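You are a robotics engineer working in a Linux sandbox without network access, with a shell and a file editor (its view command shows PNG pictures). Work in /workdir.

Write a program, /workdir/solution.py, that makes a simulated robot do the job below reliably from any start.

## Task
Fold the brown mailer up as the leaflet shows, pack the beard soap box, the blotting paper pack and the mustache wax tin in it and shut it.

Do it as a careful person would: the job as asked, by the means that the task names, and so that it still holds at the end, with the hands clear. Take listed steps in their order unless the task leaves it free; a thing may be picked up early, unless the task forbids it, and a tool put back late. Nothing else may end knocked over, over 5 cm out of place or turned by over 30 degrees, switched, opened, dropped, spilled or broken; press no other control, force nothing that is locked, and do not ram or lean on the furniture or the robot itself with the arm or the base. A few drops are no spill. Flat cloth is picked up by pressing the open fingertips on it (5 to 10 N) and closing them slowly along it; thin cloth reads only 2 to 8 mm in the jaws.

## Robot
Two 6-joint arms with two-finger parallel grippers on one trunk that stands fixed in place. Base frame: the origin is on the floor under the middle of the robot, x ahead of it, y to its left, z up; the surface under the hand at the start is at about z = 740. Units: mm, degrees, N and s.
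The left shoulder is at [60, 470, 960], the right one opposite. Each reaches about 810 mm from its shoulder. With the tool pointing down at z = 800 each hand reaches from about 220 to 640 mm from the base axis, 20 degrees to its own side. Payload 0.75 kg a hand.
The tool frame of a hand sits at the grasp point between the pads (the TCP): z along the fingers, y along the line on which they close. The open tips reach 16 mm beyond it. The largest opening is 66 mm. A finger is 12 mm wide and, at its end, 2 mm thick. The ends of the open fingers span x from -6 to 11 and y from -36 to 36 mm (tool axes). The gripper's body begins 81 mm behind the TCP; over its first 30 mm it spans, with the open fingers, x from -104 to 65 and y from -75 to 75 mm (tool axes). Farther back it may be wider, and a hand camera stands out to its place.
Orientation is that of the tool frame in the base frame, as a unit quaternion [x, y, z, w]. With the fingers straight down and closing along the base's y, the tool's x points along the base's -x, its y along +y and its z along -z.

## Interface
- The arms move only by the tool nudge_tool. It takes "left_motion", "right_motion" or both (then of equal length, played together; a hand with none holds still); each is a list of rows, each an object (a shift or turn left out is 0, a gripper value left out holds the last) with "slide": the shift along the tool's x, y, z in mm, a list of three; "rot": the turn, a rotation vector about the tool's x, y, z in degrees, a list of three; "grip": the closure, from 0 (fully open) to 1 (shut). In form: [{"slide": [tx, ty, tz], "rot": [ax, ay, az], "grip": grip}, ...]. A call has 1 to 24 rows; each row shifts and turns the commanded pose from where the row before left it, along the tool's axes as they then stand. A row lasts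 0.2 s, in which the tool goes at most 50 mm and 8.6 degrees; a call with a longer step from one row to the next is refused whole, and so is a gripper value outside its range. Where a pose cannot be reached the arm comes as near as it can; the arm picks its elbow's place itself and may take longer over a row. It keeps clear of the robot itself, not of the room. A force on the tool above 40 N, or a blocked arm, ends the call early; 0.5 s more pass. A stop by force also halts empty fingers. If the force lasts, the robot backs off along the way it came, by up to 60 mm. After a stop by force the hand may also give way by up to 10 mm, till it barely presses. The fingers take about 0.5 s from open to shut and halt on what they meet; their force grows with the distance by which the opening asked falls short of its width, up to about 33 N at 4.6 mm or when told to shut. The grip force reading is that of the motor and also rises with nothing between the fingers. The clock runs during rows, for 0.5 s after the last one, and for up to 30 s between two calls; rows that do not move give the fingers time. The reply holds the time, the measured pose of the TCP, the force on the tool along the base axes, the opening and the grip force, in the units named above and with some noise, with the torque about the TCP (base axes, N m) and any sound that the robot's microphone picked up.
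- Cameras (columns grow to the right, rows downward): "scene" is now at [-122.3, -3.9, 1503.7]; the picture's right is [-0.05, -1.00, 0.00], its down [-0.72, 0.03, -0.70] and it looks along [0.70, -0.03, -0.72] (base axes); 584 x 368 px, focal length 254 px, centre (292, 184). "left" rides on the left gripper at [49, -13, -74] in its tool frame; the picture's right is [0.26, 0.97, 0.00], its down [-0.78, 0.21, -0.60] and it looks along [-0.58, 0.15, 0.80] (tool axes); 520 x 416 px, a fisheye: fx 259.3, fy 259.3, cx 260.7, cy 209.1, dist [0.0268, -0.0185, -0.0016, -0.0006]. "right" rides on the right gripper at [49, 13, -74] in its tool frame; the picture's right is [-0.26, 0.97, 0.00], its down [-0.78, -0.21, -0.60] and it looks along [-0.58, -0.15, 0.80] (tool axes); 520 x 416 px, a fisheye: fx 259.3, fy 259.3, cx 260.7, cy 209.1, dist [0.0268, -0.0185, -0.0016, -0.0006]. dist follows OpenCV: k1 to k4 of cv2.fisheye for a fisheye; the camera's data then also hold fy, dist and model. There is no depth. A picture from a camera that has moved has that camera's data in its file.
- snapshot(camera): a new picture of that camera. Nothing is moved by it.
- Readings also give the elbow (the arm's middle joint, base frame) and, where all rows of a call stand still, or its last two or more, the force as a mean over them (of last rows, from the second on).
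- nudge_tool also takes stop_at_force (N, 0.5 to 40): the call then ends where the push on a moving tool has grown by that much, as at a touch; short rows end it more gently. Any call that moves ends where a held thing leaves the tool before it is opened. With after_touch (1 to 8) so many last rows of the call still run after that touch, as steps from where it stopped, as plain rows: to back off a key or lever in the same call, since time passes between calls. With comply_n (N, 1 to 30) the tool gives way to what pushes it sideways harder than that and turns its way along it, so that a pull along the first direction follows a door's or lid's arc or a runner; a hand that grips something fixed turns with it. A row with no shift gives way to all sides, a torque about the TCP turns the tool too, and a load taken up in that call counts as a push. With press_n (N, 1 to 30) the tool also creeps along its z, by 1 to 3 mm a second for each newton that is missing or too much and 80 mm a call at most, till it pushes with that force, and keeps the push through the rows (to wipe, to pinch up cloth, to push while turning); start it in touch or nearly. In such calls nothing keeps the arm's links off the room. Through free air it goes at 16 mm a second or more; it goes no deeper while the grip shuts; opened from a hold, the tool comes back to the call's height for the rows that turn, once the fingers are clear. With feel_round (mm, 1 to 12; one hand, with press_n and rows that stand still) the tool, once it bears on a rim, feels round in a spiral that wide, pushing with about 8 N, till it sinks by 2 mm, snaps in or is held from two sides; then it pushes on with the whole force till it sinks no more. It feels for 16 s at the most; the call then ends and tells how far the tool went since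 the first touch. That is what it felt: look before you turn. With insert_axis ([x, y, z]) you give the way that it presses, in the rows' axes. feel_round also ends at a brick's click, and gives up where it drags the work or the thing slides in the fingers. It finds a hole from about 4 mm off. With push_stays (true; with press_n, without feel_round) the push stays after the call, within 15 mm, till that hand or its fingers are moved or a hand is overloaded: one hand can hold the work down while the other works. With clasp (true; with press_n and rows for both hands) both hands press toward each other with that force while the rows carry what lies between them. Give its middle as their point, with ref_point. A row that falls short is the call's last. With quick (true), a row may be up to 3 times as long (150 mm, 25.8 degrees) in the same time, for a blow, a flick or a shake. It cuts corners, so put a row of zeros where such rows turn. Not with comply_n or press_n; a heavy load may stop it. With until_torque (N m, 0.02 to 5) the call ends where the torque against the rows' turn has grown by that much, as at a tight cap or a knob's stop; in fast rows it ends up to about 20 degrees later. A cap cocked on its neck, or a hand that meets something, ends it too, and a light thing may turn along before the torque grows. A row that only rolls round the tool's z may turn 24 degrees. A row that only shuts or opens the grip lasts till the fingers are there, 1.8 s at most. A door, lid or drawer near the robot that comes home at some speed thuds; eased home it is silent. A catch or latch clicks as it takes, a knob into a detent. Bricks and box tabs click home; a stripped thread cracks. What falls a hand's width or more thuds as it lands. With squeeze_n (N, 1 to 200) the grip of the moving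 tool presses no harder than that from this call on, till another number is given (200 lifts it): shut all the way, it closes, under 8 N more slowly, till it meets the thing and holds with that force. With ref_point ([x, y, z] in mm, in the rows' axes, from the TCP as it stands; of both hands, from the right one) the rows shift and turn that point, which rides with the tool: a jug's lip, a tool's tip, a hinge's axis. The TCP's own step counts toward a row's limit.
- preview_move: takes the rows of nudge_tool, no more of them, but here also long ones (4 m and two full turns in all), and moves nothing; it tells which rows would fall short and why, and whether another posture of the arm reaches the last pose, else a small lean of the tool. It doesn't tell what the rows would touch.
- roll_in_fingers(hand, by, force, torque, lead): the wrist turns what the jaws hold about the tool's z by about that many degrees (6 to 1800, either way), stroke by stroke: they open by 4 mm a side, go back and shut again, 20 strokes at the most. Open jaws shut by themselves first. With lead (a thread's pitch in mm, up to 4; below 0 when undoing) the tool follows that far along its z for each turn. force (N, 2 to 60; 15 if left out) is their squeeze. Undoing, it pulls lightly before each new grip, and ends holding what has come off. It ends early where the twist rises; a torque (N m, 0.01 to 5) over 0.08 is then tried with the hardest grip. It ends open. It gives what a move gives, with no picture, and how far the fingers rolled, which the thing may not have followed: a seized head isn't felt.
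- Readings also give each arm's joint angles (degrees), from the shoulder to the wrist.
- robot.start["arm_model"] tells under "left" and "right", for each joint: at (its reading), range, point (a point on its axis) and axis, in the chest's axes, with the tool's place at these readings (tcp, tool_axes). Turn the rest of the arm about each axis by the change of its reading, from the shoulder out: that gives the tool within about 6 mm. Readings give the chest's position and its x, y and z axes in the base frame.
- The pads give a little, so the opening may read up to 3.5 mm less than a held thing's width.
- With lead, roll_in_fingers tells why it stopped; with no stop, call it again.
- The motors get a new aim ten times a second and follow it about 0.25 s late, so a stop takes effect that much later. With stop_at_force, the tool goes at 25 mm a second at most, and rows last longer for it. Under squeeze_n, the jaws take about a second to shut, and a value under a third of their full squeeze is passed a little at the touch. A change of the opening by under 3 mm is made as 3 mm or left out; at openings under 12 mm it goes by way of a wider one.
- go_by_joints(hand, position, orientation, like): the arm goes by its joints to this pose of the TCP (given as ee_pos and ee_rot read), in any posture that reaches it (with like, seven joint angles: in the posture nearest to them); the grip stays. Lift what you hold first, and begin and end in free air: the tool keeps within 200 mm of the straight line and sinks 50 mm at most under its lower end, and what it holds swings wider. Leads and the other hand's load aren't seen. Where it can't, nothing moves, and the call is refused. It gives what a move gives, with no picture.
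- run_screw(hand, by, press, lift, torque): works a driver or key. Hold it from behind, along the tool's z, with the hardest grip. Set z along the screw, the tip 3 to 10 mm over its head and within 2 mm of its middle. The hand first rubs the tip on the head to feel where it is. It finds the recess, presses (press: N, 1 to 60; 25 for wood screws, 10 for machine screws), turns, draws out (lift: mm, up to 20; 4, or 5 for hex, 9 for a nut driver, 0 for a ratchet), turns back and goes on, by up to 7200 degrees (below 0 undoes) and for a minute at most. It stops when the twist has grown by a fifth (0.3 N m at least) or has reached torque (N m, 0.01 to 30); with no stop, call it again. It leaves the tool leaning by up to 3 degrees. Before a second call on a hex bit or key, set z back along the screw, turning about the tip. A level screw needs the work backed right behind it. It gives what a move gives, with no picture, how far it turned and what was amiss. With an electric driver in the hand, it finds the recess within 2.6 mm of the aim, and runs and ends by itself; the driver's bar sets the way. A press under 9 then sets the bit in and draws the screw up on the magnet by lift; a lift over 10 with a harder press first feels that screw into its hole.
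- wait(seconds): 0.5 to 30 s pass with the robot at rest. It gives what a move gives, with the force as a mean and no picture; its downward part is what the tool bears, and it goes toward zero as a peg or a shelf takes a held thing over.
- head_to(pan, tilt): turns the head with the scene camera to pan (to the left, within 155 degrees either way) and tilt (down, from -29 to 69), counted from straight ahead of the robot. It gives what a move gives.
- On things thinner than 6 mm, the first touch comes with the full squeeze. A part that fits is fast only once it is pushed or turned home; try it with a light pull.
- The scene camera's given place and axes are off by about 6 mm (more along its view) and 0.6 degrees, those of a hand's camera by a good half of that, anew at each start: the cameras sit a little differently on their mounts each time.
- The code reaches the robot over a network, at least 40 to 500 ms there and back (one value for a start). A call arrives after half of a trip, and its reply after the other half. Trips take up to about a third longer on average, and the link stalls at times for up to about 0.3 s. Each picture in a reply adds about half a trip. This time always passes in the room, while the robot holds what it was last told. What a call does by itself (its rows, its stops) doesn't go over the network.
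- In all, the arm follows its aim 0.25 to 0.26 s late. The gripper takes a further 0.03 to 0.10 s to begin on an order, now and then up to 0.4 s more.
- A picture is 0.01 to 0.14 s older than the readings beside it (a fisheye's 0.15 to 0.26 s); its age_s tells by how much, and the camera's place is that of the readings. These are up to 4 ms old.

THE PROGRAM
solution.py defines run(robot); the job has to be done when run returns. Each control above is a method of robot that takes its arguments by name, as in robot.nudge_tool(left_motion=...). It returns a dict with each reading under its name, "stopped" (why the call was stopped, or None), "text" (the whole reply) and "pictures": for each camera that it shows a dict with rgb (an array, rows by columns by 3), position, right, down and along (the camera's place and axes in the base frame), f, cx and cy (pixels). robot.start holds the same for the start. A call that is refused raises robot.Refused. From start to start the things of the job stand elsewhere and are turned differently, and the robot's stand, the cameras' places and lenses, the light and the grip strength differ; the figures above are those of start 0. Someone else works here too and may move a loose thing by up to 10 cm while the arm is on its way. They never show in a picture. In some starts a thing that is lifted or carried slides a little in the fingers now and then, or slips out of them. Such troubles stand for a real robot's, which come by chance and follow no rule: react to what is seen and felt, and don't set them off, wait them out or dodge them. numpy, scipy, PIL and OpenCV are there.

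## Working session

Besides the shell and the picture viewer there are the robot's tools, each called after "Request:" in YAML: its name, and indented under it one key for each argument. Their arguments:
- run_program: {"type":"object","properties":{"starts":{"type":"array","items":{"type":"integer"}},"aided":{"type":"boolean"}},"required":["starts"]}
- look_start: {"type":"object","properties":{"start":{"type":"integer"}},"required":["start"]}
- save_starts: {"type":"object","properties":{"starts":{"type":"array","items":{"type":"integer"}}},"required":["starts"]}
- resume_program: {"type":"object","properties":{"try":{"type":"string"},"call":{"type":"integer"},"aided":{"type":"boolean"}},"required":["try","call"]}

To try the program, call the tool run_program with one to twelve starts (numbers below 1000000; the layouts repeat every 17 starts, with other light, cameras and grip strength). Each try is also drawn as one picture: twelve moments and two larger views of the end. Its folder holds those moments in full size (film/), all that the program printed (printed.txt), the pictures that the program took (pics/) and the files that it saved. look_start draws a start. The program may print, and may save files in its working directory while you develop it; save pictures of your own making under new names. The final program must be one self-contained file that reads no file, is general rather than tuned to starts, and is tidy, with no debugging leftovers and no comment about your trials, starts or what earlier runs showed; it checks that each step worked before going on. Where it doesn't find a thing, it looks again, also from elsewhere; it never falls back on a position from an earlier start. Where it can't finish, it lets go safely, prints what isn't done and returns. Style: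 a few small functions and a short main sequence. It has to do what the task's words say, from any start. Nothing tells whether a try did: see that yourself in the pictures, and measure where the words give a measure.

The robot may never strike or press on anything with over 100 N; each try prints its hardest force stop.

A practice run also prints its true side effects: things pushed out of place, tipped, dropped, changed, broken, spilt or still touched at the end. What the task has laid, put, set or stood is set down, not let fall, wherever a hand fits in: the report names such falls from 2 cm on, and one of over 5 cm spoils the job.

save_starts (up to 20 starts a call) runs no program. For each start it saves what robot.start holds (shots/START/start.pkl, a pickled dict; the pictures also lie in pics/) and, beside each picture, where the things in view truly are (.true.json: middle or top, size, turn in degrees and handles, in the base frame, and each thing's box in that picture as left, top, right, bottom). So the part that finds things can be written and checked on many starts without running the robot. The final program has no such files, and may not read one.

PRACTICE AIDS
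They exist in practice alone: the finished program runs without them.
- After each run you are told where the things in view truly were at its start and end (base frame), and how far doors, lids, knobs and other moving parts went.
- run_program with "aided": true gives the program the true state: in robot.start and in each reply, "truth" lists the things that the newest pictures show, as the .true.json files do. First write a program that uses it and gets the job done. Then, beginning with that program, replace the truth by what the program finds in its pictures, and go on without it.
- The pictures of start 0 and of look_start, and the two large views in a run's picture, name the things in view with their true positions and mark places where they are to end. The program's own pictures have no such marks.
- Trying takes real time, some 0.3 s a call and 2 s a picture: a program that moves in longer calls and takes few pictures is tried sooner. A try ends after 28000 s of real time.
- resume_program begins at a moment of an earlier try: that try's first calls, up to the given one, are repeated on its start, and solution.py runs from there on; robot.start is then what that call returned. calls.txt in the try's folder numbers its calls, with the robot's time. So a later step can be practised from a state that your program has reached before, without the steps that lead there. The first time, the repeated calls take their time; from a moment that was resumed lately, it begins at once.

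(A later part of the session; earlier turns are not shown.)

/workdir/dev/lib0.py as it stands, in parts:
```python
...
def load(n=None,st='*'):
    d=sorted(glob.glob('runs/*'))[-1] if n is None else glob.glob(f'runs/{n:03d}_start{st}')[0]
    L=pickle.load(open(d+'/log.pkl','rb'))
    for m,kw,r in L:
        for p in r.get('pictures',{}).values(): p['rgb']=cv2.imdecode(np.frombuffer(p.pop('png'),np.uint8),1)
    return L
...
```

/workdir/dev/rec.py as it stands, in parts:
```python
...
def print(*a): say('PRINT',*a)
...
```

```bash
cd /workdir && cat runs/071_start116/printed.txt | cut -c1-220 | head -150; cat src/88_main.py
```

```text
# ---------------------------------------------------------------- the job

@contextmanager
def reporting(rig, aim):
    """Tell of a trouble and go on."""
    try:
        yield
    except (Unfinished, rig.robot.Refused) as trouble:
        print(f"{aim}: {trouble}")


def withdraw(rig):
    """Set down what is carried. Then both hands let go and stand back, the one that holds the mailer last."""
    carrier, rig.carrying = rig.carrying, None
    if carrier and rig.arms[carrier].gap > 10:
        with reporting(rig, "set down"):
            rig.feel(carrier, rig.arms[carrier].way, 3.0, reach=110, step=3)
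    for hand in sorted(rig.hands.values(), key=lambda hand: hand.way_out is not None):
        for _ in range(3):
            if hand.busy:
                with reporting(rig, "stand back"):
                    hand.leave()


def attempt(rig, aim, step, goal=None):
    """Do a step, stand back and look. Returns whether the mailer is seen clearly."""
    with reporting(rig, aim):
        step()
    withdraw(rig)
    clear = np.mean(survey(rig, goal)) > GOOD_FIT
    mark(rig, aim, '')
    return clear


def achieve(rig, aim, step, done, goal=None, tries=3, remedy=None):
    """Try a step until it shows to be done. The goal tells which hinges it moves, and to about where."""
    if skip(rig, aim): return
    for count in range(tries):
        if count and remedy:
            remedy()
        if attempt(rig, aim, step, goal) and done():
            return
    raise Unfinished(f"could not {aim}")


def folded(rig, least, *hinges):
    return lambda: all(rig.belief.angles()[name] > least for name in hinges)


def bring_to(rig, place):
    achieve(rig, f"bring the blank to {place[0]:.0f}", lambda: drag(rig, place), lambda: rig.belief.near(place, 12, 5), tries=4)


def make_room(rig):
    """Bring the blank a little farther ahead, in case the table ends too close to its front edge for a finger."""
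    bring_to(rig, BENCH + (np.clip(rig.belief.place()[0] + 12 - BENCH[0], 5, 25), 0, 0))


def fold_up(rig):
    left, right = rig.hands.values()
    bring_to(rig, NEAR)
    achieve(rig, "lift the lid", lambda: lift_lid(left, right), folded(rig, 25, "back"), {"back": 34, "lid": 2}, 5)
    bring_to(rig, BENCH + (8, 0, 0))
    achieve(rig, "raise the front wall", lambda: fold_front(left, right), folded(rig, 80, "front"),
            {"front": 92, "left front ear": -35, "right front ear": -35}, 5, lambda: make_room(rig))
    if not rig.belief.near(BENCH, 15, 6):
        bring_to(rig, BENCH)
    achieve(rig, "raise the back wall", lambda: fold_back(left, right), folded(rig, 80, "back"),
            {"back": 95, "lid": 2, "front": 84, "left back ear": -30, "right back ear": -30})
    for hand, holder in ((right, left), (left, right)):
        ears = f"{hand.name} front ear", f"{hand.name} back ear"
        achieve(rig, f"fold in the {hand.name} ears", lambda: fold_ears(hand, holder), folded(rig, 65, *ears),
                {"front": 89, "back": 87, **dict.fromkeys(ears, 90)})
    for hand, holder in ((left, right), (right, left)):
        outer, top, inner, *ears = (f"{hand.name} {part}" for part in ("outer", "top", "inner", "front ear", "back ear"))
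        achieve(rig, f"raise the {hand.name} wall", lambda: raise_side(hand, holder), folded(rig, 30, outer),
                {outer: 44, top: 10, inner: 10})
        achieve(rig, f"roll the {hand.name} wall", lambda: fold_side(hand, holder), folded(rig, 76, outer),
                {"front": 90, "back": 87, outer: 90, top: 85, inner: 92})
        rig.belief.expect(dict.fromkeys((outer, top, inner, *ears), 90), 1)
        achieve(rig, f"seat the {hand.name} wall", lambda: seat_side(hand), lambda: rig.clicks >= (2 if hand is left else 4))
        rig.belief.locked.update(dict.fromkeys(("front", "back", outer, *ears), 89.5))


def fill(rig):
    order = list(SIZE)
    for count, name in enumerate(order, 1):
        achieve(rig, f"pack the {name}", lambda: pack(rig, name, order[count:]),
                lambda: place_inside(rig, name) is not None, tries=10)
        if rig.pictures: arrange(rig, order[:count])


def open_again(rig):
    """Stand the lid up again if its flap has missed the opening."""
    if 15 < rig.belief.angles()["lid"] < 65:
        achieve(rig, "open the lid again", lambda: lead_tuck(*rig.hands.values(), "lid", -35, 0),
                lambda: rig.belief.angles()["lid"] < 15, {"lid": 0, "tuck": 60})


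def shut(rig):
    """The tuck flap is left a little open, so that it bears on the front wall and holds the lid shut."""
    left, right = rig.hands.values()
    achieve(rig, "fold the tuck flap", lambda: lead_tuck(left, right, "tuck", 120, 70), folded(rig, 50, "tuck"),
            {"tuck": 66, "lid": 2})
    for hand, holder in ((left, right), (right, left)):
        wing = f"{hand.name} wing"
        achieve(rig, f"fold the {wing}", lambda: fold_wing(hand, holder), folded(rig, 85, wing), {wing: 95, "lid": 0})
    achieve(rig, "shut the lid", lambda: shut_lid(left, right), folded(rig, 85, "lid"), {"lid": 90, "tuck": 89},
            remedy=lambda: open_again(rig))


def get_ready(rig):
    if not skip(rig, 'cal'):
        calibrate(rig)
        for hand in SIDE:
            rig.swing(hand, post(hand))
        mark(rig, 'cal')
    achieve(rig, "clear the bench", lambda: clear_bench(rig), lambda: not in_the_way(rig)[0], tries=5)


STAGES = [("make room for the work", get_ready), ("fold the mailer up", fold_up), ("pack it", fill), ("shut it", shut)]


def run(robot):
    rig = Rig(robot)
    for count, (_, stage) in enumerate(STAGES):
        try:
            stage(rig)
        except (Unfinished, robot.Refused) as trouble:
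            withdraw(rig)
            print(f"Stopped ({trouble}). Not done:", ", ".join(aim for aim, _ in STAGES[count:]))
            return
    print("The mailer is folded, packed and shut.")
```

View /workdir/runs/071_start116/film.png

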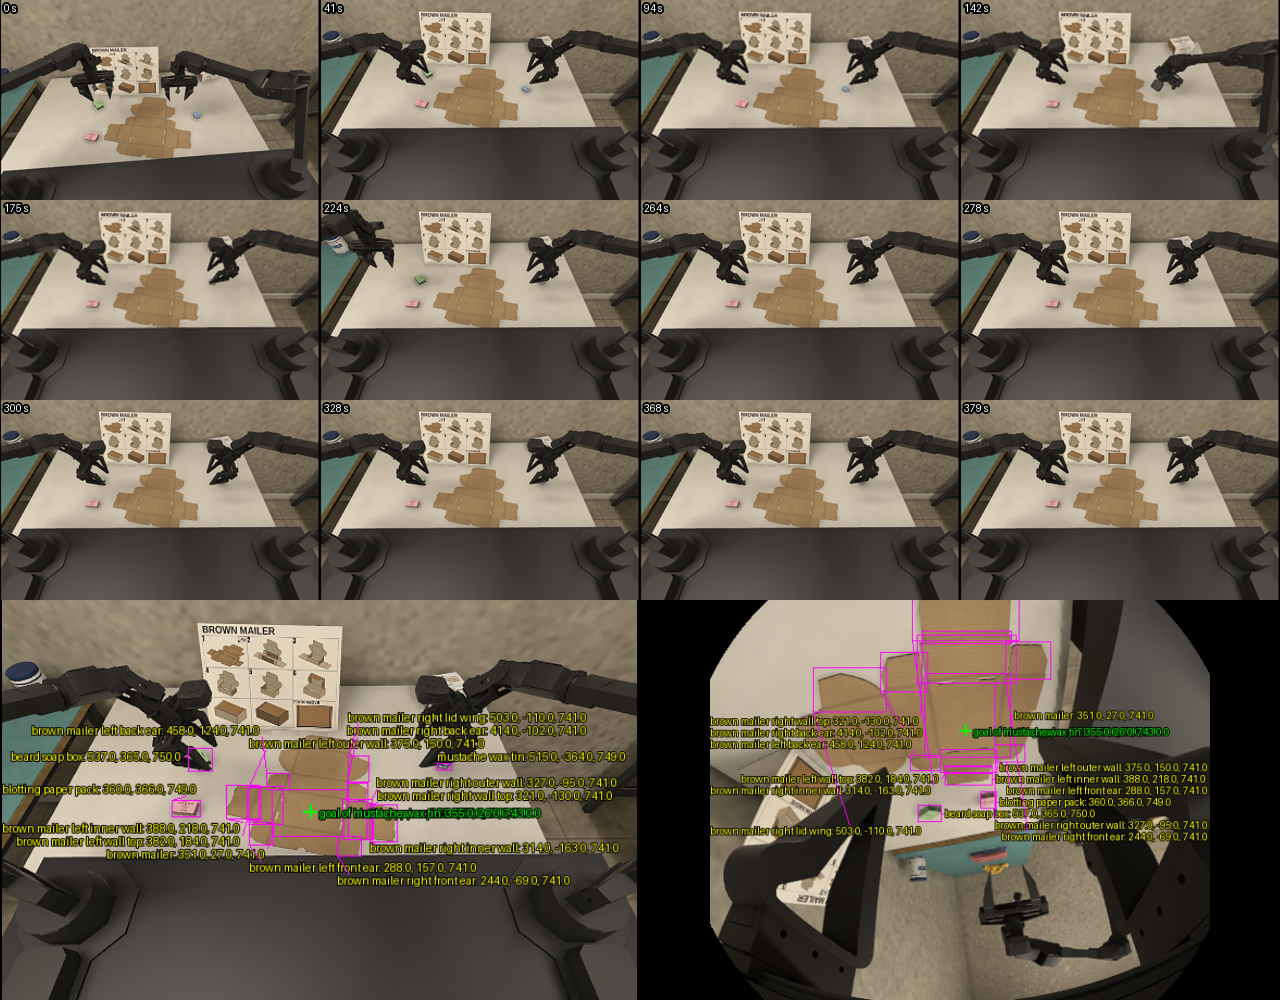

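```bash
cd /workdir && cat src/60_rig.py; cat dev/ss; cat dev/seg; cat dev/calls.py
```

```text
# ---------------------------------------------------------------- moving the arms

TIP = np.array([3.0, 0.0, 16.2])
OPENING = 66.0
STIFFNESS = np.radians([70.0, 265.0, 220.0, 28.0, 70.0, 10.0])
FRICTION = np.array([0.13, 0.85, 0.48, 0.14, 0.2, 0.22])
SAG = np.array([[0, 0, 0, 0], [-0.28, 2.33, 0.34, -0.17], [0, -0.34, 1.39, 0.25],
                [0, 0, 1.52, 1.38], [0, 0, -1.45, 0.82], [0, 0, 0, 1.04]])


def sag(hand, q):
    """How far its own weight pulls each joint from its aim."""
    points, axes, tool = chain(hand, q)
    masses = [points[2], points[3], tool[:3, 3], apply(tool, (-100, 0, 0))]
    return sum(SAG[:, k] * (np.cross(axes, m - points) @ -UP) / 1000 for k, m in enumerate(masses))


class Way:
    """A waypoint: the tool's true pose, the opening, and the force with which the fingertips push."""

    def __init__(self, tool, gap=0.0, force=(0, 0, 0)):
        self.tool, self.gap, self.force = tool, gap, np.array(force, float)

    def toward(self, other, t):
        rot = self.tool[:3, :3] @ Rotation.from_rotvec(t * rotvec(self.tool[:3, :3].T @ other.tool[:3, :3]), degrees=True).as_matrix()
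        tip = (1 - t) * apply(self.tool, TIP) + t * apply(other.tool, TIP)
        return Way(pose(rot, tip - rot @ TIP), (1 - t) * self.gap + t * other.gap, (1 - t) * self.force + t * other.force)

    def shifted(self, shift, gap=None, force=(0, 0, 0)):
        return Way(pose(None, shift) @ self.tool, self.gap if gap is None else gap, force)


class Arm:
    """What one arm was last told, and how to make its soft joints go where they should."""

    def __init__(self, hand, belief, reply):
        self.hand, self.belief = hand, belief
        self.read(reply)
        self.restart(self.resting(), OPENING)

    def resting(self):
        """The command that holds the arm where it is, which is what a stop leaves it with."""
        return forward(self.hand, self.q - sag(self.hand, self.q))

    def restart(self, command, gap):
        self.command, self.way = command, Way(self.tool(), gap)
        self.aim, self.heading, self.trim = self.q.copy(), np.zeros(6), np.zeros(6)

    def read(self, reply):
        rot = Rotation.from_quat(reply[self.hand + "_ee_rot"]).as_matrix()
        self.reading = pose(rot, reply[self.hand + "_ee_pos"])
        self.q = inverse(self.hand, self.reading)
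        self.gap = reply[self.hand + "_finger_gap"]
        self.force = np.array(reply[self.hand + "_ft_force"])

    def tool(self):
        return self.belief.tool(self.hand, self.q)

    def tip(self, finger=0):
        return apply(self.tool(), TIP + (0, finger * self.gap / 2, 0))

    def plan(self, way):
        """The command for a waypoint, with the joints' sag, friction and give allowed for."""
        q = self.belief.joints(self.hand, way.tool)
        moved = np.abs(q - self.aim) > 0.04
        self.heading = np.where(moved, np.sign(q - self.aim), self.heading)
        self.aim, self.way = np.where(moved, q, self.aim), way
        push = torques(self.hand, q, TIP, way.force) / STIFFNESS
        command = forward(self.hand, np.clip(q - sag(self.hand, q) + FRICTION * self.heading + self.trim + push, *RANGE))
        return command, float(np.clip(1 - way.gap / OPENING, 0, 1))


def split(step, grip, count):
    """One step as so many rows."""
    spin, rows = rotvec(step[:3, :3]) / count, []
    for k in range(count):
        slide = Rotation.from_rotvec(-k * spin, degrees=True).apply(step[:3, 3] / count)
        rows.append({"slide": slide.tolist(), "rot": spin.tolist(), "grip": grip})
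    return rows


class Rig:
    """Both arms, the cameras and what is known of the mailer."""

    def __init__(self, robot):
        self.robot, self.belief = robot, Belief()
        self.arms = {hand: Arm(hand, self.belief, robot.start) for hand in SIDE}
        self.hands = {hand: Hand(self, hand) for hand in SIDE}
        self.clicks, self.carrying, self.close_looks, self.pictures = 0, None, {}, {}

    def listen(self, reply):
        self.clicks += reply.get("heard", "").count("click")
        return reply

    def take(self, reply):
        self.reply = self.listen(reply)
        for arm in self.arms.values():
            arm.read(reply)
            if reply["stopped"]:
                arm.command = arm.resting()

    def move(self, paths, step=20.0):
        """Take each hand named through its waypoints, at most `step` mm in a row."""
        plan = []
        for ways in zip(*paths.values()):
            starts = [self.arms[hand].way for hand in paths]
            count = max(self.row_count(a, b, step) for a, b in zip(starts, ways))
            for t in np.arange(1, count + 1) / count:
                plan.append({hand: self.arms[hand].plan(a.toward(b, t)) for hand, a, b in zip(paths, starts, ways)})
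        for _ in range(4):
            plan = self.play(plan)
            if not plan:
                return
        raise Unfinished("a move was stopped again and again")

    def play(self, plan):
        """Send commands as rows. Returns those that are left when a thing has slid off the fingers."""
        rows, origin = {hand: [] for hand in plan[0]}, []
        for k, commands in enumerate(plan):
            steps = {hand: inv(self.arms[hand].command) @ command for hand, (command, _) in commands.items()}
            parts = 1 + int(max(max(np.linalg.norm(s[:3, 3]) / 48, np.linalg.norm(rotvec(s[:3, :3])) / 8.3) for s in steps.values()))
            origin += [k] * parts
            for hand, (command, grip) in commands.items():
                rows[hand] += split(steps[hand], grip, parts)
                self.arms[hand].command = command
        size = int(np.ceil(len(origin) / np.ceil(len(origin) / 24)))
        for k in range(0, len(origin), size):
            self.take(self.robot.nudge_tool(**{hand + "_motion": r[k:k + size] for hand, r in rows.items()}))
            short = max(map(float, re.findall(r"short by ([\d.]+) mm", self.reply["text"])), default=0)
            stop = self.reply["stopped"] or "out of reach" * (short > 10)
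            if "left the tool" in stop and not self.carrying:
                return plan[origin[k + int(re.search(r"row (\d+)", stop).group(1)) - 1]:]
            if stop:
                for hand in rows:
                    self.arms[hand].restart(self.arms[hand].resting(), self.arms[hand].way.gap)
                raise Unfinished(f"a move was stopped: {stop}")
        return []

    @staticmethod
    def row_count(a, b, step):
        shift = np.linalg.norm(apply(a.tool, TIP) - apply(b.tool, TIP))
        spin = np.linalg.norm(rotvec(a.tool[:3, :3].T @ b.tool[:3, :3]))
        return 1 + int(max(shift / step, spin / min(7, 0.6 * step), np.linalg.norm(a.force - b.force) / 3))

    def go(self, hand, *ways, step=20.0):
        self.move({hand: list(ways)}, step)

    def settle(self, hand, tolerance=0.7):
        """Work off what is left between a free hand and its waypoint."""
        arm = self.arms[hand]
        for _ in range(3):
            if np.linalg.norm(arm.tip() - apply(arm.way.tool, TIP)) < tolerance:
                break
            miss = self.belief.joints(hand, arm.way.tool) - arm.q
            arm.trim += np.where(miss * arm.heading > 0, 0.7, 0.4) * miss
            arm.aim = arm.q.copy()
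            self.go(hand, arm.way, arm.way)

    def jump(self, hand, tool):
        """A long move in free air, by the joints."""
        arm = self.arms[hand]
        q = self.belief.joints(hand, tool)
        arm.command = forward(hand, q - sag(hand, q))
        self.take(self.robot.go_by_joints(hand=hand, position=arm.command[:3, 3].tolist(),
                                          orientation=Rotation.from_matrix(arm.command[:3, :3]).as_quat().tolist(),
                                          like=np.insert(q, 2, 0).tolist()))
        arm.restart(arm.command, arm.way.gap)

    def swing(self, hand, way):
        """A move in free air, straight in the joints."""
        start, end = (self.belief.joints(hand, w.tool) for w in (self.arms[hand].way, way))
        self.arms[hand].trim[:] = 0
        count = 1 + int(max(np.abs(end - start) * (2, 2, 2, 1, 1, 1)) / 7)
        self.go(hand, *[Way(self.belief.tool(hand, q), way.gap) for q in np.linspace(start, end, count + 1)[1:]], step=45)

    def feel(self, hand, way, force, reach=12.0, step=0.7):
        """Creep down from a waypoint until something pushes back with that force."""
        arm = self.arms[hand]
        self.go(hand, way.shifted(2 * UP), way, step=3)
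        idle = min(arm.force[2], 4.0)
        for depth in np.arange(step, reach, step):
            self.go(hand, way.shifted(-depth * UP))
            if arm.force[2] - idle > force:
                return
        raise Unfinished("a fingertip met nothing where it should have")

    def press(self, hand, force):
        """Bear down with a hand that touches, until it reads about that force."""
        arm = self.arms[hand]
        for _ in range(5):
            if abs(arm.force[2] - force) < 2:
                break
            self.go(hand, arm.way.shifted(0 * UP, force=arm.way.force - 0.5 * (force - arm.force[2]) * UP))

    def grip(self, hand, gap):
        """Move the fingers alone. Returns the opening that they reach."""
        arm = self.arms[hand]
        arm.way = arm.way.shifted(0 * UP, gap, arm.way.force)
        self.take(self.robot.nudge_tool(**{hand + "_motion": [{"grip": 1 - gap / OPENING}]}))
        return arm.gap

    def pause(self, seconds):
        self.take(self.robot.wait(seconds=seconds))

    def picture(self, camera):
        return Picture(self.listen(self.robot.snapshot(camera=camera))["pictures"][camera])

    def look(self, camera, reaches=(12, 7, 4, 3)):
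        return self.belief.update(camera, self.picture(camera), reaches)


def attitude(heading, lean=0.0, toward=0.0):
    """The tool pointing down with the camera's side toward `heading`, its wrist then leant toward an azimuth."""
    return turn(rz(toward) @ (0, 1, 0), lean) @ rz(heading + 180) @ ry(180)


def at(rot, point, gap=0.0, finger=0, force=(0, 0, 0)):
    """The waypoint with the middle between the fingertips (or one of them: +1, -1) at a point."""
    return Way(pose(rot, np.asarray(point, float) - rot @ (TIP + (0, finger * gap / 2, 0))), gap, force)


#!/bin/bash
python3 /workdir/dev/show.py "$@" | sed 's/np.float64//g'
#!/bin/bash
# seg RUN START 'from label' 'to label'
/workdir/dev/ss $1 $2 | awk -v a="T $3" -v b="T $4" 'index($0,a){f=1} f{print} index($0,b){if(f&&n++>=0&&!index($0,a))exit}' | cut -c1-170
"""calls.py run start 'text of a say' before after: the calls round a say"""
import os,sys,pickle,glob,numpy as np
np.set_printoptions(precision=1,suppress=True,linewidth=170)
L=pickle.load(open(glob.glob(f'/workdir/runs/{int(sys.argv[1]):03d}_start{sys.argv[2]}')[0]+'/log.pkl','rb'))
i=[k for k,(m,kw,r) in enumerate(L) if m=='note' and kw['tag']=='say' and sys.argv[3] in kw['text']][int(sys.argv[6]) if len(sys.argv)>6 else 0]
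idx=[k for k,(m,kw,r) in enumerate(L) if m!='note']; j=np.searchsorted(idx,i)
for n in range(j-int(sys.argv[4]),j+int(sys.argv[5])):
    m,kw,r=L[idx[n]]; hs=[h for h in('left','right') if h+'_motion' in kw]
    print(n,m[:5],*[f"{h[0]}{len(kw[h+'_motion'])}" for h in hs],*([f"| {np.array(r[h+'_ee_pos'])} F{np.array(r[h+'_ft_force']).round().astype(int)} g{r[h+'_finger_gap']:.0f}" for h in('left','right')] if 'left_ee_pos' in r else []),(r.get('stopped') or '')[:30],r.get('heard',''),*[f"box {t['centre']} {t['yaw']+90} t{t['tilt']}" for t in r.get('truth') or [] if t['name']=='brown mailer'],*[f"{t['name'][13:]} {t['now']}" for t in r.get('truth') or [] if t['name'][13:] in os.environ.get('W','').split(',')])
```

```bash
cd /workdir && cat src/55_things.py; sed -n 1,200p runs/071_start116/calls.txt | cut -c1-160 | tail -90
```

```text
# ---------------------------------------------------------------- the things to pack

SOAP, PAPER, TIN = "beard soap box", "blotting paper pack", "mustache wax tin"
SIZE = {SOAP: (66, 42, 20), PAPER: (62, 38, 18), TIN: (41, 41, 19)}
HUE = {SOAP: -130, PAPER: 22, TIN: 124}
COMPASS = np.array([rz(a)[:2, 0] for a in range(0, 360, 15)])


class Sighting:
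    """A thing as it lies: the middle of its foot, the heading of its length, and its length, width and height."""

    def __init__(self, name, size, place, heading):
        self.name, self.size, self.place, self.heading = name, size, np.array(place, float), heading

    def corners(self):
        round_ = self.size[0] == self.size[1]
        foot = COMPASS if round_ else np.array([(1, 1), (1, 0), (1, -1), (-1, -1), (-1, 0), (-1, 1)])
        points = [(*(p * self.size[:2] / 2), z) for p in foot for z in (0, self.size[2])]
        return apply(pose(rz(self.heading), self.place), points)


def patches(picture, camera, name, level, pale=False):
    """The patches of a thing's colour that could be it: where each lies, its pixels, and mm to a pixel there."""
    mask = picture.coloured(HUE[name], 0.04 if pale or picture.white > 250 else 0.09)
    mask = cv2.morphologyEx(mask.astype(np.uint8), cv2.MORPH_CLOSE, np.ones((3, 3)))
    for contour in cv2.findContours(mask, cv2.RETR_EXTERNAL, cv2.CHAIN_APPROX_NONE)[0]:
        pixels = contour[:, 0].astype(float)
        ray = camera[:3, :3] @ picture.rays(pixels.mean(0))
        distance = (level + 10 - camera[2, 3]) / min(ray[2], -1e-3)
        place, scale = camera[:3, 3] + distance * ray - 10 * UP, distance / picture.focal[0]
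        if 250 < cv2.contourArea(contour) * scale ** 2 < 8000 and 130 < place[0] < 800 and abs(place[1]) < 620:
            yield place, pixels, scale


def find_thing(picture, camera, name, pale):
    """The thing's outline fitted to the patch of its colour, which glare makes pale; None unless all of it shows."""
    length, width, height = SIZE[name]
    lies = [(length, width, height)] + [(length, height, width), (width, height, length)] * (name != TIN)
    best, lowest = None, np.inf
    for place, pixels, scale in patches(picture, camera, name, TABLE, pale):
        extent = (pixels @ COMPASS.T).max(0) + 0.4

        def misfit(x, size):
            corners = Sighting(name, size, (x[0], x[1], TABLE), x[2]).corners()
            return (picture.project(apply(inv(camera), corners)) @ COMPASS.T).max(0) - extent

        for size in lies:
            headings = sorted(range(0, 180, 15), key=lambda a: np.std(misfit([*place[:2], a], size)))
            fit = least_squares(misfit, [*place[:2], headings[0]], args=(size,), x_scale=(1, 1, 3), max_nfev=12)
            miss = np.sqrt(np.mean(fit.fun ** 2)) * scale / (1.2 + scale) * (1 if size == lies[0] else 2)
            if miss < min(lowest, 1.3):
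                best, lowest = Sighting(name, size, (*fit.x[:2], TABLE), fit.x[2]), miss
                best.miss = miss
    return best


111 143.5 s nudge_tool
112 146.2 s nudge_tool
113 149.7 s nudge_tool
114 150.6 s go_by_joints
115 150.8 s snapshot
116 151.0 s snapshot
117 151.3 s snapshot
118 152.8 s snapshot
119 158.0 s nudge_tool
120 158.2 s snapshot
121 163.4 s nudge_tool
122 163.6 s snapshot
123 163.9 s snapshot
124 164.2 s snapshot
125 169.4 s nudge_tool
126 169.6 s snapshot
127 174.8 s nudge_tool
128 175.0 s snapshot
129 175.2 s snapshot
130 179.5 s nudge_tool
131 180.8 s nudge_tool
132 180.9 s snapshot
133 182.1 s nudge_tool
134 182.3 s snapshot
135 183.5 s nudge_tool
136 183.7 s snapshot
137 185.1 s nudge_tool
138 186.2 s nudge_tool
139 187.2 s nudge_tool
140 188.3 s nudge_tool
141 189.4 s nudge_tool
142 190.9 s nudge_tool
143 192.4 s nudge_tool
144 193.4 s nudge_tool
145 194.4 s nudge_tool
146 195.7 s nudge_tool
147 196.6 s nudge_tool
148 197.5 s nudge_tool
149 198.4 s nudge_tool
150 199.2 s nudge_tool
151 200.1 s nudge_tool
152 201.0 s nudge_tool
153 201.9 s nudge_tool
154 202.7 s nudge_tool
155 203.6 s nudge_tool
156 204.5 s nudge_tool
157 205.3 s nudge_tool
158 206.2 s nudge_tool
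159 207.1 s nudge_tool
160 208.0 s nudge_tool
161 209.4 s nudge_tool
162 211.1 s nudge_tool
163 211.9 s nudge_tool
164 213.4 s nudge_tool
165 217.3 s nudge_tool
166 218.2 s go_by_joints
167 218.4 s snapshot
168 223.6 s nudge_tool
169 223.8 s snapshot
170 224.1 s snapshot
171 229.3 s nudge_tool
172 234.4 s nudge_tool
173 234.6 s snapshot
174 239.8 s nudge_tool
175 240.0 s snapshot
176 240.3 s snapshot
177 240.6 s snapshot
178 241.9 s snapshot
179 247.2 s nudge_tool
180 247.3 s snapshot
181 252.6 s nudge_tool
182 252.7 s snapshot
183 253.0 s snapshot
184 253.3 s snapshot
185 258.6 s nudge_tool
186 258.8 s snapshot
187 264.0 s nudge_tool
188 264.2 s snapshot
189 264.5 s snapshot
190 264.8 s snapshot
191 265.1 s snapshot
192 265.4 s snapshot
193 267.0 s snapshot
194 272.2 s nudge_tool
195 272.4 s snapshot
196 277.6 s nudge_tool
197 277.8 s snapshot
198 278.1 s snapshot
199 283.3 s nudge_tool
200 283.4 s snapshot
```

```bash
cd /workdir && python3 - <<'E'
import pickle,numpy as np
np.set_printoptions(precision=1,suppress=True,linewidth=170)
L=pickle.load(open('runs/071_start116/log.pkl','rb'))
n=0
for m,kw,r in L:
    if m=='note':
        if kw['tag']=='say' : print('    ',kw['text'][:150])
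        continue
    n+=1
    if n<112: continue
    if m=='snapshot': print(n,m,kw)
    else:
        import re
        print(n,m,[k for k in kw],r['left_ee_pos'],r['right_ee_pos'],r['stopped'],re.findall(r'[^.]*short by [\d.]+ mm[^.]*',r['text'])[:2]) if n>163 or n<130 else None
E
```

```text
     T cal
     down beard soap box [-0.1  1.4  0.9] 41.2 [-1.4  0.   4.8]
     see scene beard None
     down blotting paper pack [-2.1  2.5  0.2] 36.3 [-2.5  2.1  9. ]
     PRINT clear the bench: the mustache wax tin is not where it was
112 nudge_tool ['right_motion'] [342.8, 233.3, 977.9] [455.0, -258.5, 793.6] None []
113 nudge_tool ['right_motion'] [342.7, 233.3, 977.8] [446.5, -248.9, 894.0] None []
114 nudge_tool ['right_motion'] [342.7, 233.5, 977.7] [342.4, -212.3, 982.9] None []
115 go_by_joints ['hand', 'position', 'orientation', 'like'] [342.7, 233.5, 977.7] [341.6, -211.8, 983.5] None []
116 snapshot {'camera': 'scene'}
117 snapshot {'camera': 'left'}
118 snapshot {'camera': 'right'}
     shares 0.98 0.94 0.95 err [0. 0. 0.]
     T clear the bench
119 snapshot {'camera': 'scene'}
     see scene beard None
120 nudge_tool ['left_motion'] [384.7, 405.1, 1017.7] [341.5, -211.6, 983.9] None []
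121 snapshot {'camera': 'left'}
122 nudge_tool ['left_motion'] [340.4, 233.3, 973.5] [341.9, -211.3, 984.2] None []
123 snapshot {'camera': 'scene'}
124 snapshot {'camera': 'scene'}
125 snapshot {'camera': 'scene'}
     see scene beard None
126 nudge_tool ['left_motion'] [383.7, 405.4, 1018.4] [342.0, -211.2, 984.3] None []
127 snapshot {'camera': 'left'}
128 nudge_tool ['left_motion'] [340.9, 233.3, 973.4] [342.0, -211.2, 984.2] None []
129 snapshot {'camera': 'scene'}
130 snapshot {'camera': 'scene'}
133 snapshot {'camera': 'right'}
135 snapshot {'camera': 'right'}
137 snapshot {'camera': 'right'}
     down mustache wax tin [-2.   0.3 -2. ] 39.9 [-1.7 -0.5  6.4]
164 nudge_tool ['right_motion'] [339.5, 232.9, 970.6] [510.4, -354.8, 782.2] None []
165 nudge_tool ['right_motion'] [339.5, 232.9, 970.6] [510.9, -354.4, 893.2] None []
166 nudge_tool ['right_motion'] [339.5, 232.8, 970.5] [341.6, -211.3, 983.7] None []
167 go_by_joints ['hand', 'position', 'orientation', 'like'] [339.5, 232.8, 970.5] [342.1, -210.2, 984.1] None []
168 snapshot {'camera': 'scene'}
     see scene musta None
169 nudge_tool ['left_motion'] [384.1, 404.6, 1016.9] [342.0, -210.3, 984.2] None []
170 snapshot {'camera': 'left'}
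     see left musta None
171 snapshot {'camera': 'scene'}
     see scene musta None
172 nudge_tool ['left_motion'] [339.9, 233.3, 971.8] [342.0, -210.3, 984.1] None []
173 nudge_tool ['right_motion'] [339.2, 233.1, 971.2] [382.0, -402.4, 1018.9] None []
174 snapshot {'camera': 'right'}
175 nudge_tool ['right_motion'] [338.9, 233.2, 970.5] [341.1, -211.5, 979.3] None []
176 snapshot {'camera': 'scene'}
177 snapshot {'camera': 'left'}
178 snapshot {'camera': 'right'}
     shares 0.97 0.95 0.94 err [ 0.1  0.1 -0. ]
     T clear the bench
179 snapshot {'camera': 'scene'}
     see scene beard None
180 nudge_tool ['left_motion'] [383.2, 405.1, 1016.5] [340.5, -211.4, 978.2] None []
181 snapshot {'camera': 'left'}
182 nudge_tool ['left_motion'] [340.3, 233.2, 973.1] [340.3, -211.4, 977.7] None []
183 snapshot {'camera': 'scene'}
184 snapshot {'camera': 'scene'}
185 snapshot {'camera': 'scene'}
     see scene beard None
186 nudge_tool ['left_motion'] [383.2, 404.4, 1017.2] [340.3, -211.2, 977.2] None []
187 snapshot {'camera': 'left'}
188 nudge_tool ['left_motion'] [340.3, 233.7, 972.5] [340.2, -211.2, 976.9] None []
189 snapshot {'camera': 'scene'}
190 snapshot {'camera': 'scene'}
191 snapshot {'camera': 'scene'}
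192 snapshot {'camera': 'left'}
193 snapshot {'camera': 'right'}
     shares 0.98 0.95 0.94 err [ 0.5  0.1 -0. ]
     T clear the bench
194 snapshot {'camera': 'scene'}
     see scene beard None
195 nudge_tool ['left_motion'] [382.2, 404.8, 1016.1] [340.1, -211.1, 976.6] None []
196 snapshot {'camera': 'left'}
197 nudge_tool ['left_motion'] [339.3, 233.2, 972.8] [340.0, -211.0, 976.4] None []
198 snapshot {'camera': 'scene'}
199 snapshot {'camera': 'scene'}
     see scene musta None
200 nudge_tool ['left_motion'] [382.2, 404.2, 1016.1] [340.0, -210.9, 976.3] None []
201 snapshot {'camera': 'left'}
     see left musta None
202 snapshot {'camera': 'scene'}
203 nudge_tool ['left_motion'] [338.5, 232.8, 972.6] [340.0, -210.9, 976.2] None []
204 snapshot {'camera': 'scene'}
     see scene beard None
205 nudge_tool ['left_motion'] [382.2, 405.4, 1015.9] [340.0, -210.9, 976.1] None []
206 snapshot {'camera': 'left'}
207 nudge_tool ['left_motion'] [339.2, 233.2, 972.7] [339.9, -210.9, 976.2] None []
208 snapshot {'camera': 'scene'}
209 snapshot {'camera': 'scene'}
210 nudge_tool ['right_motion'] [338.6, 233.3, 972.0] [141.1, -250.0, 910.8] None []
211 nudge_tool ['right_motion'] [338.5, 233.3, 971.8] [140.8, -252.3, 858.2] None []
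212 snapshot {'camera': 'right'}
     see right musta None
213 nudge_tool ['right_motion'] [338.4, 233.3, 971.6] [140.9, -252.7, 854.4] None ["0]\nright hand out of reach, approached as far as the arm can: row 1 (row 1: the arm would meet the robot's body; short by 14.0 mm and 0"]
     PRINT clear the bench: a move was stopped: out of reach
214 nudge_tool ['right_motion'] [338.3, 233.3, 971.5] [140.9, -253.0, 854.1] None []
215 nudge_tool ['right_motion'] [338.0, 233.3, 971.0] [128.1, -253.0, 952.4] None []
216 nudge_tool ['right_motion'] [337.8, 233.3, 970.6] [342.3, -210.8, 975.7] None []
217 go_by_joints ['hand', 'position', 'orientation', 'like'] [337.7, 233.3, 970.5] [342.1, -210.9, 976.8] None []
218 snapshot {'camera': 'scene'}
219 snapshot {'camera': 'left'}
220 snapshot {'camera': 'right'}
     shares 0.98 0.95 0.94 err [ 0.4  0.  -0. ]
     T clear the bench
221 snapshot {'camera': 'scene'}
     see scene beard None
222 nudge_tool ['left_motion'] [382.2, 404.2, 1015.6] [341.8, -210.9, 978.3] None []
223 snapshot {'camera': 'left'}
224 nudge_tool ['left_motion'] [338.7, 233.4, 972.7] [341.9, -210.8, 978.9] None []
225 snapshot {'camera': 'scene'}
226 snapshot {'camera': 'scene'}
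227 snapshot {'camera': 'scene'}
     see scene beard None
228 nudge_tool ['left_motion'] [381.6, 403.9, 1015.7] [342.0, -210.9, 979.6] None []
229 snapshot {'camera': 'left'}
230 nudge_tool ['left_motion'] [338.6, 232.8, 972.6] [342.0, -210.9, 980.1] None []
231 snapshot {'camera': 'scene'}
232 snapshot {'camera': 'scene'}
233 nudge_tool ['left_motion'] [152.8, 200.6, 912.2] [342.0, -210.8, 980.5] None []
234 nudge_tool ['left_motion'] [151.3, 201.4, 858.8] [342.0, -210.8, 980.6] None []
235 snapshot {'camera': 'left'}
     see left musta None
236 nudge_tool ['left_motion'] [151.1, 200.8, 853.3] [341.9, -210.8, 980.7] None ["9]\nleft hand out of reach, approached as far as the arm can: row 1 (row 1: the arm would meet the robot's body; short by 14.0 mm and 0"]
     PRINT clear the bench: a move was stopped: out of reach
237 nudge_tool ['left_motion'] [151.1, 200.9, 853.1] [341.9, -210.8, 980.7] None []
238 nudge_tool ['left_motion'] [140.5, 203.5, 951.0] [341.9, -210.8, 980.9] None []
239 nudge_tool ['left_motion'] [340.6, 234.8, 970.2] [341.8, -211.1, 981.1] None []
240 go_by_joints ['hand', 'position', 'orientation', 'like'] [340.6, 233.0, 972.2] [341.8, -211.1, 981.2] None []
241 snapshot {'camera': 'scene'}
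242 snapshot {'camera': 'left'}
243 snapshot {'camera': 'right'}
     shares 0.98 0.95 0.94 err [ 0.4  0.1 -0. ]
     T clear the bench
244 snapshot {'camera': 'scene'}
     see scene beard None
245 nudge_tool ['left_motion'] [383.9, 404.3, 1017.6] [341.8, -211.1, 981.5] None []
246 snapshot {'camera': 'left'}
247 nudge_tool ['left_motion'] [341.1, 233.3, 973.4] [341.9, -210.8, 981.7] None []
248 snapshot {'camera': 'scene'}
249 snapshot {'camera': 'scene'}
     see scene musta None
250 nudge_tool ['left_motion'] [383.9, 404.4, 1016.6] [341.9, -210.8, 981.9] None []
251 snapshot {'camera': 'left'}
     see left musta None
252 snapshot {'camera': 'scene'}
253 nudge_tool ['left_motion'] [340.3, 234.1, 972.9] [341.9, -210.8, 982.1] None []
     ERR ['main:1927', 'get_ready:1792', 'achieve:1717'] Unfinished('could not clear the bench')
```

```bash
cd /workdir && cat src/65_hand.py; cat src/70_setup.py
```

```text
def home(hand):
    """Over the things beside the mailer."""
    return at(attitude(180), (350, 330 * SIDE[hand], 1000), OPENING)


def post(hand):
    """Beside the mailer, with the camera on it."""
    s = SIDE[hand]
    return at(attitude(90 * s, 30, 90 * s), (345, 10 + 215 * s, 970), OPENING)


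class Hand:
    """An arm at work on the mailer. Places are given as for the left hand, in the mailer's frame.

    A stance is the heading of the hand's camera side, the wrist's lean and the azimuth that it leans to."""

    def __init__(self, rig, name):
        self.rig, self.name, self.arm, self.side = rig, name, rig.arms[name], SIDE[name]
        self.mirror = np.array([1, self.side, 1])
        self.busy, self.way_out = False, None

    def way(self, point, stance, gap=0.0, finger=0, force=(0, 0, 0)):
        box, (heading, lean, toward) = self.rig.belief.box(), stance
        rot = box[:3, :3] @ attitude(heading * self.side, lean, toward * self.side)
        return at(rot, apply(box, point * self.mirror), gap, finger * self.side, self.along(force))

    def along(self, vector):
        return self.rig.belief.box()[:3, :3] @ (vector * self.mirror)

    def squared(self, heading, lean, toward):
        """The stance that stays the same to the robot however the mailer is turned."""
        askew = self.side * self.rig.belief.place()[2]
        return heading - askew, lean, toward - askew

    def tip(self, finger=0):
        return apply(inv(self.rig.belief.box()), self.arm.tip(finger * self.side)) * self.mirror

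    def angles(self):
        """The hinge angles, named as for the left hand."""
        swap = {self.name: "left", OTHER[self.name]: "right"}
        return {" ".join(swap.get(word, word) for word in name.split()): angle
                for name, angle in self.rig.belief.angles().items()}

    def spot(self, panel, point, angles):
        """Where a point of a panel, given in the flat blank, lies at these hinge angles."""
        return apply(fold(angles)[panel], point)

    def go(self, *ways, step=12.0):
        self.rig.go(self.name, *ways, step=step)

    def shift(self, vector, gap=None, step=20.0):
        self.go(self.arm.way.shifted(self.along(vector), gap), step=step)

    def swing(self, way):
        self.busy, self.way_out = True, None
        self.rig.swing(self.name, way)

    def leave(self, *shifts):
        """Stop pushing, let go and withdraw: by these shifts, the way it came, or back along the fingers."""
        self.shift((0, 0, 0))
        if self.arm.gap > self.arm.way.gap + 1.5:
            self.rig.grip(self.name, min(max(self.arm.gap + 8, 36), OPENING))
        for vector in shifts or self.way_out or ():
            self.shift(vector, step=np.linalg.norm(vector) / 4 + 2)
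        if not shifts and not self.way_out:
            back = -50 * self.arm.way.tool[:3, 2]
            self.go(self.arm.way.shifted(back), self.arm.way.shifted(back + 50 * UP))
        self.rig.swing(self.name, post(self.name))
        self.rig.jump(self.name, post(self.name).tool)
        self.busy = False

    def land(self, point, stance, force, above=(0, 0, 60), height=1.4, reach=12.0):
        """Press down on a place of the card with the shut fingertips."""
        point = np.array([*point, height + 5.6])
        self.swing(self.way(point + above, stance))
        self.go(self.way(point + 4 * UP, stance), step=20)
        self.way_out = (0, 0, 10), above
        self.rig.feel(self.name, self.way(point, stance), 2.0, reach)
        self.rig.press(self.name, force)

    def hold(self, point, stance, force, above=(0, 0, 60), height=1.4):
        self.land(point, stance, force, above, height)
        survey(self.rig)
        if np.linalg.norm(self.tip()[:2] - point) > 14:
            raise Unfinished("the mailer is not under the holding hand")

    def hold_ridge(self):
        """Bear on a side wall, ahead of the wing's way, with the fingers laid flat, since a tip would wedge itself in."""
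        self.hold((-49, 84), (82, 76, 82), 15, (0, 30, 50), 69)

    def clamp(self, force=10.0, place=36.0, lean=20.0):
        """Take the standing front wall between the fingers, bring the mailer to the bench and bear down on it."""
        belief, way = self.rig.belief, self.way(np.array([-FLOOR_U, place, 33]), (-90, lean, 90), 44)
        self.swing(way.shifted(self.along((-45, 10, 75))))
        self.go(way.shifted(self.along((-14, 0, 42))), way)
        self.way_out = (-12, 5, 45), (-35, 10, 35)
        self.rig.settle(self.name, 1.5)
        if not 0.8 < self.rig.grip(self.name, 0) < 6:
            raise Unfinished("the front wall is not between the fingers")
        if not belief.near(BENCH, 12, 4):
            start = belief.box()
            belief.x[belief.PLACE] = BENCH
            self.go(Way(belief.box() @ inv(start) @ self.arm.way.tool), step=8)
        self.rig.press(self.name, force)
        survey(self.rig)


# ---------------------------------------------------------------- finding the mailer

def find_mailer(rig):
    """Find the flat blank from the head, turning it if need be."""
    belief = rig.belief
    for pan, tilt in ((0, 55), (12, 48), (-12, 62), (0, 55)):
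        rig.take(rig.robot.head_to(pan=pan, tilt=tilt))
        scene = rig.picture("scene")
        place = find_blank(scene, belief.camera("scene", scene))
        if place is not None:
            belief.reset(belief.PLACE, place, (20, 20, 4))
            if belief.update("scene", scene, (7, 4, 3, 2)) > GOOD_FIT:
                return
    raise Unfinished("the mailer is nowhere to be seen")


def calibrate(rig):
    """Learn how the cameras sit and how the joints misread, from the fingers and from several views of the blank."""
    belief = rig.belief
    for hand in SIDE:
        rig.jump(hand, home(hand).tool)
        belief.reset(belief.CAMERA[hand], *fit_fingers(rig.picture(hand), hand, rig.arms[hand].gap)[:2])
    find_mailer(rig)
    views = (180, 20, 90, (0, 40, 130)), (90, 35, 90, (10, 120, 90)), (150, 25, 30, (60, 20, 110))
    for hand, s in SIDE.items():
        good = 0
        for heading, lean, toward, shift in 2 * views:
            point = belief.box()[:3, 3] + np.multiply(shift, (1, s, 1))
            way = at(attitude(heading * s, lean, toward * s), np.maximum(point, (290, -np.inf, 0)), OPENING)
            while np.linalg.norm(apply(way.tool, (0, 0, -HAND)) - shoulder(hand)) > 570:
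                way = way.shifted((-3, 10 * s, 0))
            rig.go(hand, way, way, step=40)
            if rig.look(hand, (28, 20, 12, 7, 4, 3)) > GOOD_FIT:
                good += 1
            else:
                say('view failed', hand, heading)
                rig.go(hand, home(hand), step=40)
                find_mailer(rig)
            if good == 3:
                break
        rig.go(hand, home(hand), step=40)
```

```bash
cd /workdir && ls runs/071_start116/pics | sed -n 1,400p | grep -E "^(20[0-9]|23[0-9]|19[0-9])" | head -60; cat dev/sheet.py; cat src/40_vision.py
```

```text
195_scene.json
195_scene.png
197_left.json
197_left.png
198_scene.json
198_scene.png
201_right.json
201_right.png
204_scene.json
204_scene.png
205_left.json
205_left.png
206_right.json
206_right.png
207_scene.json
207_scene.png
209_left.json
209_left.png
230_scene.json
230_scene.png
232_scene.json
232_scene.png
234_left.json
234_left.png
236_scene.json
236_scene.png
237_scene.json
237_scene.png
"""sheet.py RUN START FROM TO [camera]: the program's pictures between two calls, cropped and enlarged"""
import sys,glob,os,json,numpy as np
from PIL import Image,ImageDraw
d=glob.glob(f'/workdir/runs/{int(sys.argv[1]):03d}_start{sys.argv[2]}')[0]
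fs=sorted((int(os.path.basename(f).split('_')[0]),f) for f in glob.glob(d+'/pics/*.png'))
fs=[(n,f) for n,f in fs if int(sys.argv[3])<=n<=int(sys.argv[4]) and (len(sys.argv)<6 or any(c in f.split('/')[-1] for c in sys.argv[5].split(',')))]
W,H=400,320; cols=min(4,len(fs)); rows=-(-len(fs)//cols); S=Image.new('RGB',(W*cols,H*rows))
for k,(n,f) in enumerate(fs):
    im=Image.open(f).convert('RGB')
    if 'scene' in f.split('/')[-1]: im=im.crop((292-75,184-75,292+75,184+45))
    im=im.resize((W,H),Image.LANCZOS); ImageDraw.Draw(im).text((3,3),os.path.basename(f),fill='yellow'); S.paste(im,(k%cols*W,k//cols*H))
S.save('/workdir/dev/sheet.png')
# ---------------------------------------------------------------- pictures

class Picture:
    """A camera picture with its lens model."""

    def __init__(self, data):
        axes = np.array([data["right"], data["down"], data["along"]]).T
        self.pose = pose(Rotation.from_matrix(axes).as_matrix(), data["position"])
        self.focal = np.array([data["f"], data.get("fy", data["f"])])
        self.centre = np.array([data["cx"], data["cy"]])
        self.dist = data.get("dist") if data.get("model") == "fisheye" else None
        self.rgb = cv2.GaussianBlur(data["rgb"].astype(np.float32), (0, 0), 0.6)
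        soft = cv2.GaussianBlur(self.rgb, (0, 0), 0.8) + 4
        self.warmth = np.log(soft[..., 0] / soft[..., 2])
        self.light = soft.max(2)
        self.white = np.percentile(self.light, 90)
        self.dark = self.light < 0.36 * self.white
        tint = np.log(soft[..., ::2] / soft[..., 1:2]) @ (1, 1j)
        self.tint = tint - np.mean(tint[self.light >= 0.98 * self.white])

    def bent(self, angle):
        return angle * np.polyval([*self.dist[::-1], 1], angle * angle)

    def project(self, points):
        """Pixels of points given in the camera's frame."""
        if self.dist is None:
            scale = 1 / np.maximum(points[..., 2], 1e-3)
        else:
            r = np.hypot(points[..., 0], points[..., 1]) + 1e-9
            scale = self.bent(np.minimum(np.arctan2(r, points[..., 2]), 1.5)) / r
        return self.centre + self.focal * points[..., :2] * scale[..., None]

    def rays(self, pixels):
        xy = (np.asarray(pixels, float) - self.centre) / self.focal
        if self.dist is None:
            return unit(np.concatenate([xy, np.ones_like(xy[..., :1])], -1))
        r = np.linalg.norm(xy, axis=-1, keepdims=True) + 1e-9
        angle = np.minimum(r, 1.4)
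        for _ in range(5):
            angle = np.minimum(angle + r - self.bent(angle), 1.5)
        return np.concatenate([xy / r * np.sin(angle), np.cos(angle)], -1)

    def coloured(self, hue, strength=0.09):
        """The pixels of a hue: a direction in the plane of log(red / green) and log(blue / green)."""
        tint = self.tint * np.exp(-1j * np.radians(hue))
        return (tint.real > strength) & (np.abs(tint.imag) < 0.5 * tint.real) & (self.light > 0.15 * self.white)

    def inside(self, pixels, margin=4):
        size = np.array(self.dark.shape[::-1])
        return np.all((pixels > margin) & (pixels < size - 1 - margin), -1)


def sample(image, pixels):
    return map_coordinates(image, [pixels[..., 1], pixels[..., 0]], order=1, mode="nearest", output=np.float32)


def profiles(image, pixels, normals, offsets, spread=1.0):
    """The image along each normal, averaged over three parallel lines."""
    line = pixels[:, None] + normals[:, None] * offsets[None, :, None]
    along = (normals[:, ::-1] * (1, -1))[:, None] * spread
    return sum(sample(image, line + k * along) for k in (-1, 0, 1)) / 3


def best_peak(score, offsets, reach):
    """The offset and height of each row's best local maximum, nearer ones preferred."""
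    peak = np.zeros_like(score, bool)
    peak[:, 1:-1] = (score[:, 1:-1] >= score[:, :-2]) & (score[:, 1:-1] > score[:, 2:])
    peak &= np.abs(offsets) <= reach
    k = np.argmax(np.where(peak, score * (1 - 0.5 * (offsets / reach) ** 2), -1), 1).clip(1, len(offsets) - 2)
    rows = np.arange(len(score))
    a, b, c = score[rows, k - 1], score[rows, k], score[rows, k + 1]
    shift = np.clip(0.5 * (c - a) / np.maximum(2 * b - a - c, 1e-9), -0.5, 0.5)
    return offsets[k] + shift * (offsets[1] - offsets[0]), np.where(peak[rows, k], b, 0)


def visible_edges(picture, camera, angles):
    """The edge samples that the camera (its pose in the mailer's frame) should see."""
    poses = fold(angles)
    to_camera = np.array([inv(camera) @ poses[n] for n in NAMES])[EDGE_PANEL]
    rot, shift = to_camera[:, :3, :3], to_camera[:, :3, 3]

    def pixels(points):
        return picture.project(np.einsum("nij,nj->ni", rot, points) + shift)

    eye = -np.einsum("nji,nj->ni", rot, shift) - EDGE_POINT
    face = np.sign(eye[:, 2:]) * UP * CARD / 2
    flat = np.array([abs(angles.get(n, 0)) < 12 and "top" not in n and "inner" not in n for n in NAMES])
    crease = (EDGE_BEYOND < EDGE_PANEL) & flat[EDGE_PANEL]
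    cut_seen = (np.sum(eye * EDGE_OUT, 1) > 0) & ~crease
    points = EDGE_POINT + np.where(cut_seen[:, None], -face, face)
    at = pixels(points)
    tangent = unit(pixels(points + np.cross(UP, EDGE_OUT)) - at)
    normals = tangent[:, ::-1] * (1, -1)
    inner = pixels(EDGE_POINT + face - 2 * EDGE_OUT)
    normals *= np.sign(np.sum(normals * (at - inner), 1))[:, None]
    own, beyond, farther = (cast(poses, camera[:3, 3], picture.rays(p) @ camera[:3, :3].T)
                            for p in (inner, at + 1.5 * normals, at + 4 * normals))
    slant = np.abs(unit(eye)[:, 2])
    seen = picture.inside(at) & (own == EDGE_PANEL) & (slant > 0.12)
    rim = ~crease & (beyond == 255) & ((farther == 255) | (EDGE_PANEL == 0))
    keep = seen & (rim | crease & (eye[:, 2] > 0) & (slant > 0.3))
    width = np.linalg.norm(pixels(points + 4 * EDGE_OUT) - at, axis=1)
    return dict(panel=EDGE_PANEL[keep], point=points[keep], at=at[keep], normal=normals[keep],
                crease=crease[keep], width=width[keep])


def match_edges(picture, edges, reach):
    """Where the picture shows each edge sample: its offset along the normal, and a weight."""
    at, normals, crease = edges["at"], edges["normal"], edges["crease"]
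    offsets = np.arange(-reach - 1, reach + 1.1, 0.5)

    def line(image, shift, spread=1.0):
        return profiles(image, at + normals * np.reshape(shift, (-1, 1)), normals, offsets, spread)

    blue, green = picture.rgb[..., 2], picture.rgb[..., 1]
    inner, outer = line(picture.warmth, -3.5), line(picture.warmth, 2.0)
    clear = (line(picture.light, -4) > 0.3 * picture.white) & (line(picture.light, 2.5) > 0.36 * picture.white)
    step = (line(blue, 0.75) - line(blue, -0.75)) / picture.white * (inner - outer > 0.12) * clear
    width = np.clip(edges["width"], 2, 12)
    left, middle, right = line(green, -width, 3), (line(green, -width / 4, 3) + line(green, width / 4, 3)) / 2, line(green, width, 3)
    ridge = ((np.minimum(left, right) + (left + right) / 2) / 2 - middle) / (middle + 1)
    ridge *= (middle > 0.33 * picture.white) & (np.abs(left - right) < 0.15 * middle) & (ridge < 0.25)
    found, height = best_peak(np.where(crease[:, None], ridge, step), offsets, reach)
    weight = np.where(crease, (height > 0.03) * np.minimum(1.0, 3 / width), height > 0.04)
    return found, weight


def fit_mailer(picture, predict, mean, cov, reaches=(20, 12, 7, 4, 3)):
    """Fit the unknowns x of predict(x) -> (camera pose, hinge angles) to the mailer's edges.

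    Returns x, its covariance, the edge samples and which of them agree."""
    x, prior = np.array(mean, float), np.linalg.inv(cov)
    for reach in reaches:
        edges = visible_edges(picture, *predict(x))
        found, weight = match_edges(picture, edges, reach)

        def offsets(x):
            camera, angles = predict(x)
            poses = fold(angles)
            t = np.array([inv(camera) @ poses[n] for n in NAMES])[edges["panel"]]
            at = picture.project(np.einsum("nij,nj->ni", t[:, :3, :3], edges["point"]) + t[:, :3, 3])
            return np.sum((at - edges["at"]) * edges["normal"], 1)

        start, dx = offsets(x), np.zeros(len(x))
        slope = np.array([(offsets(x + d) - start) / 0.01 for d in np.eye(len(x)) * 0.01]).T
        for scale in np.geomspace(reach, max(reach / 5, 0.8), 6):
            miss = found - slope @ dx
            w = (weight / (1 + (miss / scale) ** 2)) ** 2 / max(2.0, scale) ** 2
            information = slope.T @ (slope * w[:, None]) + prior
            dx = np.linalg.solve(information, slope.T @ (w * found) - prior @ (x - mean))
        x = x + dx
    edges["miss"] = found - slope @ dx
    edges["agree"] = (weight > 0) & (np.abs(edges["miss"]) < 1.5)
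    edges["hidden"] = sample(picture.dark.astype(np.float32), edges["at"] + 2 * edges["normal"]) > 0
    return x, np.linalg.inv(information), edges
```

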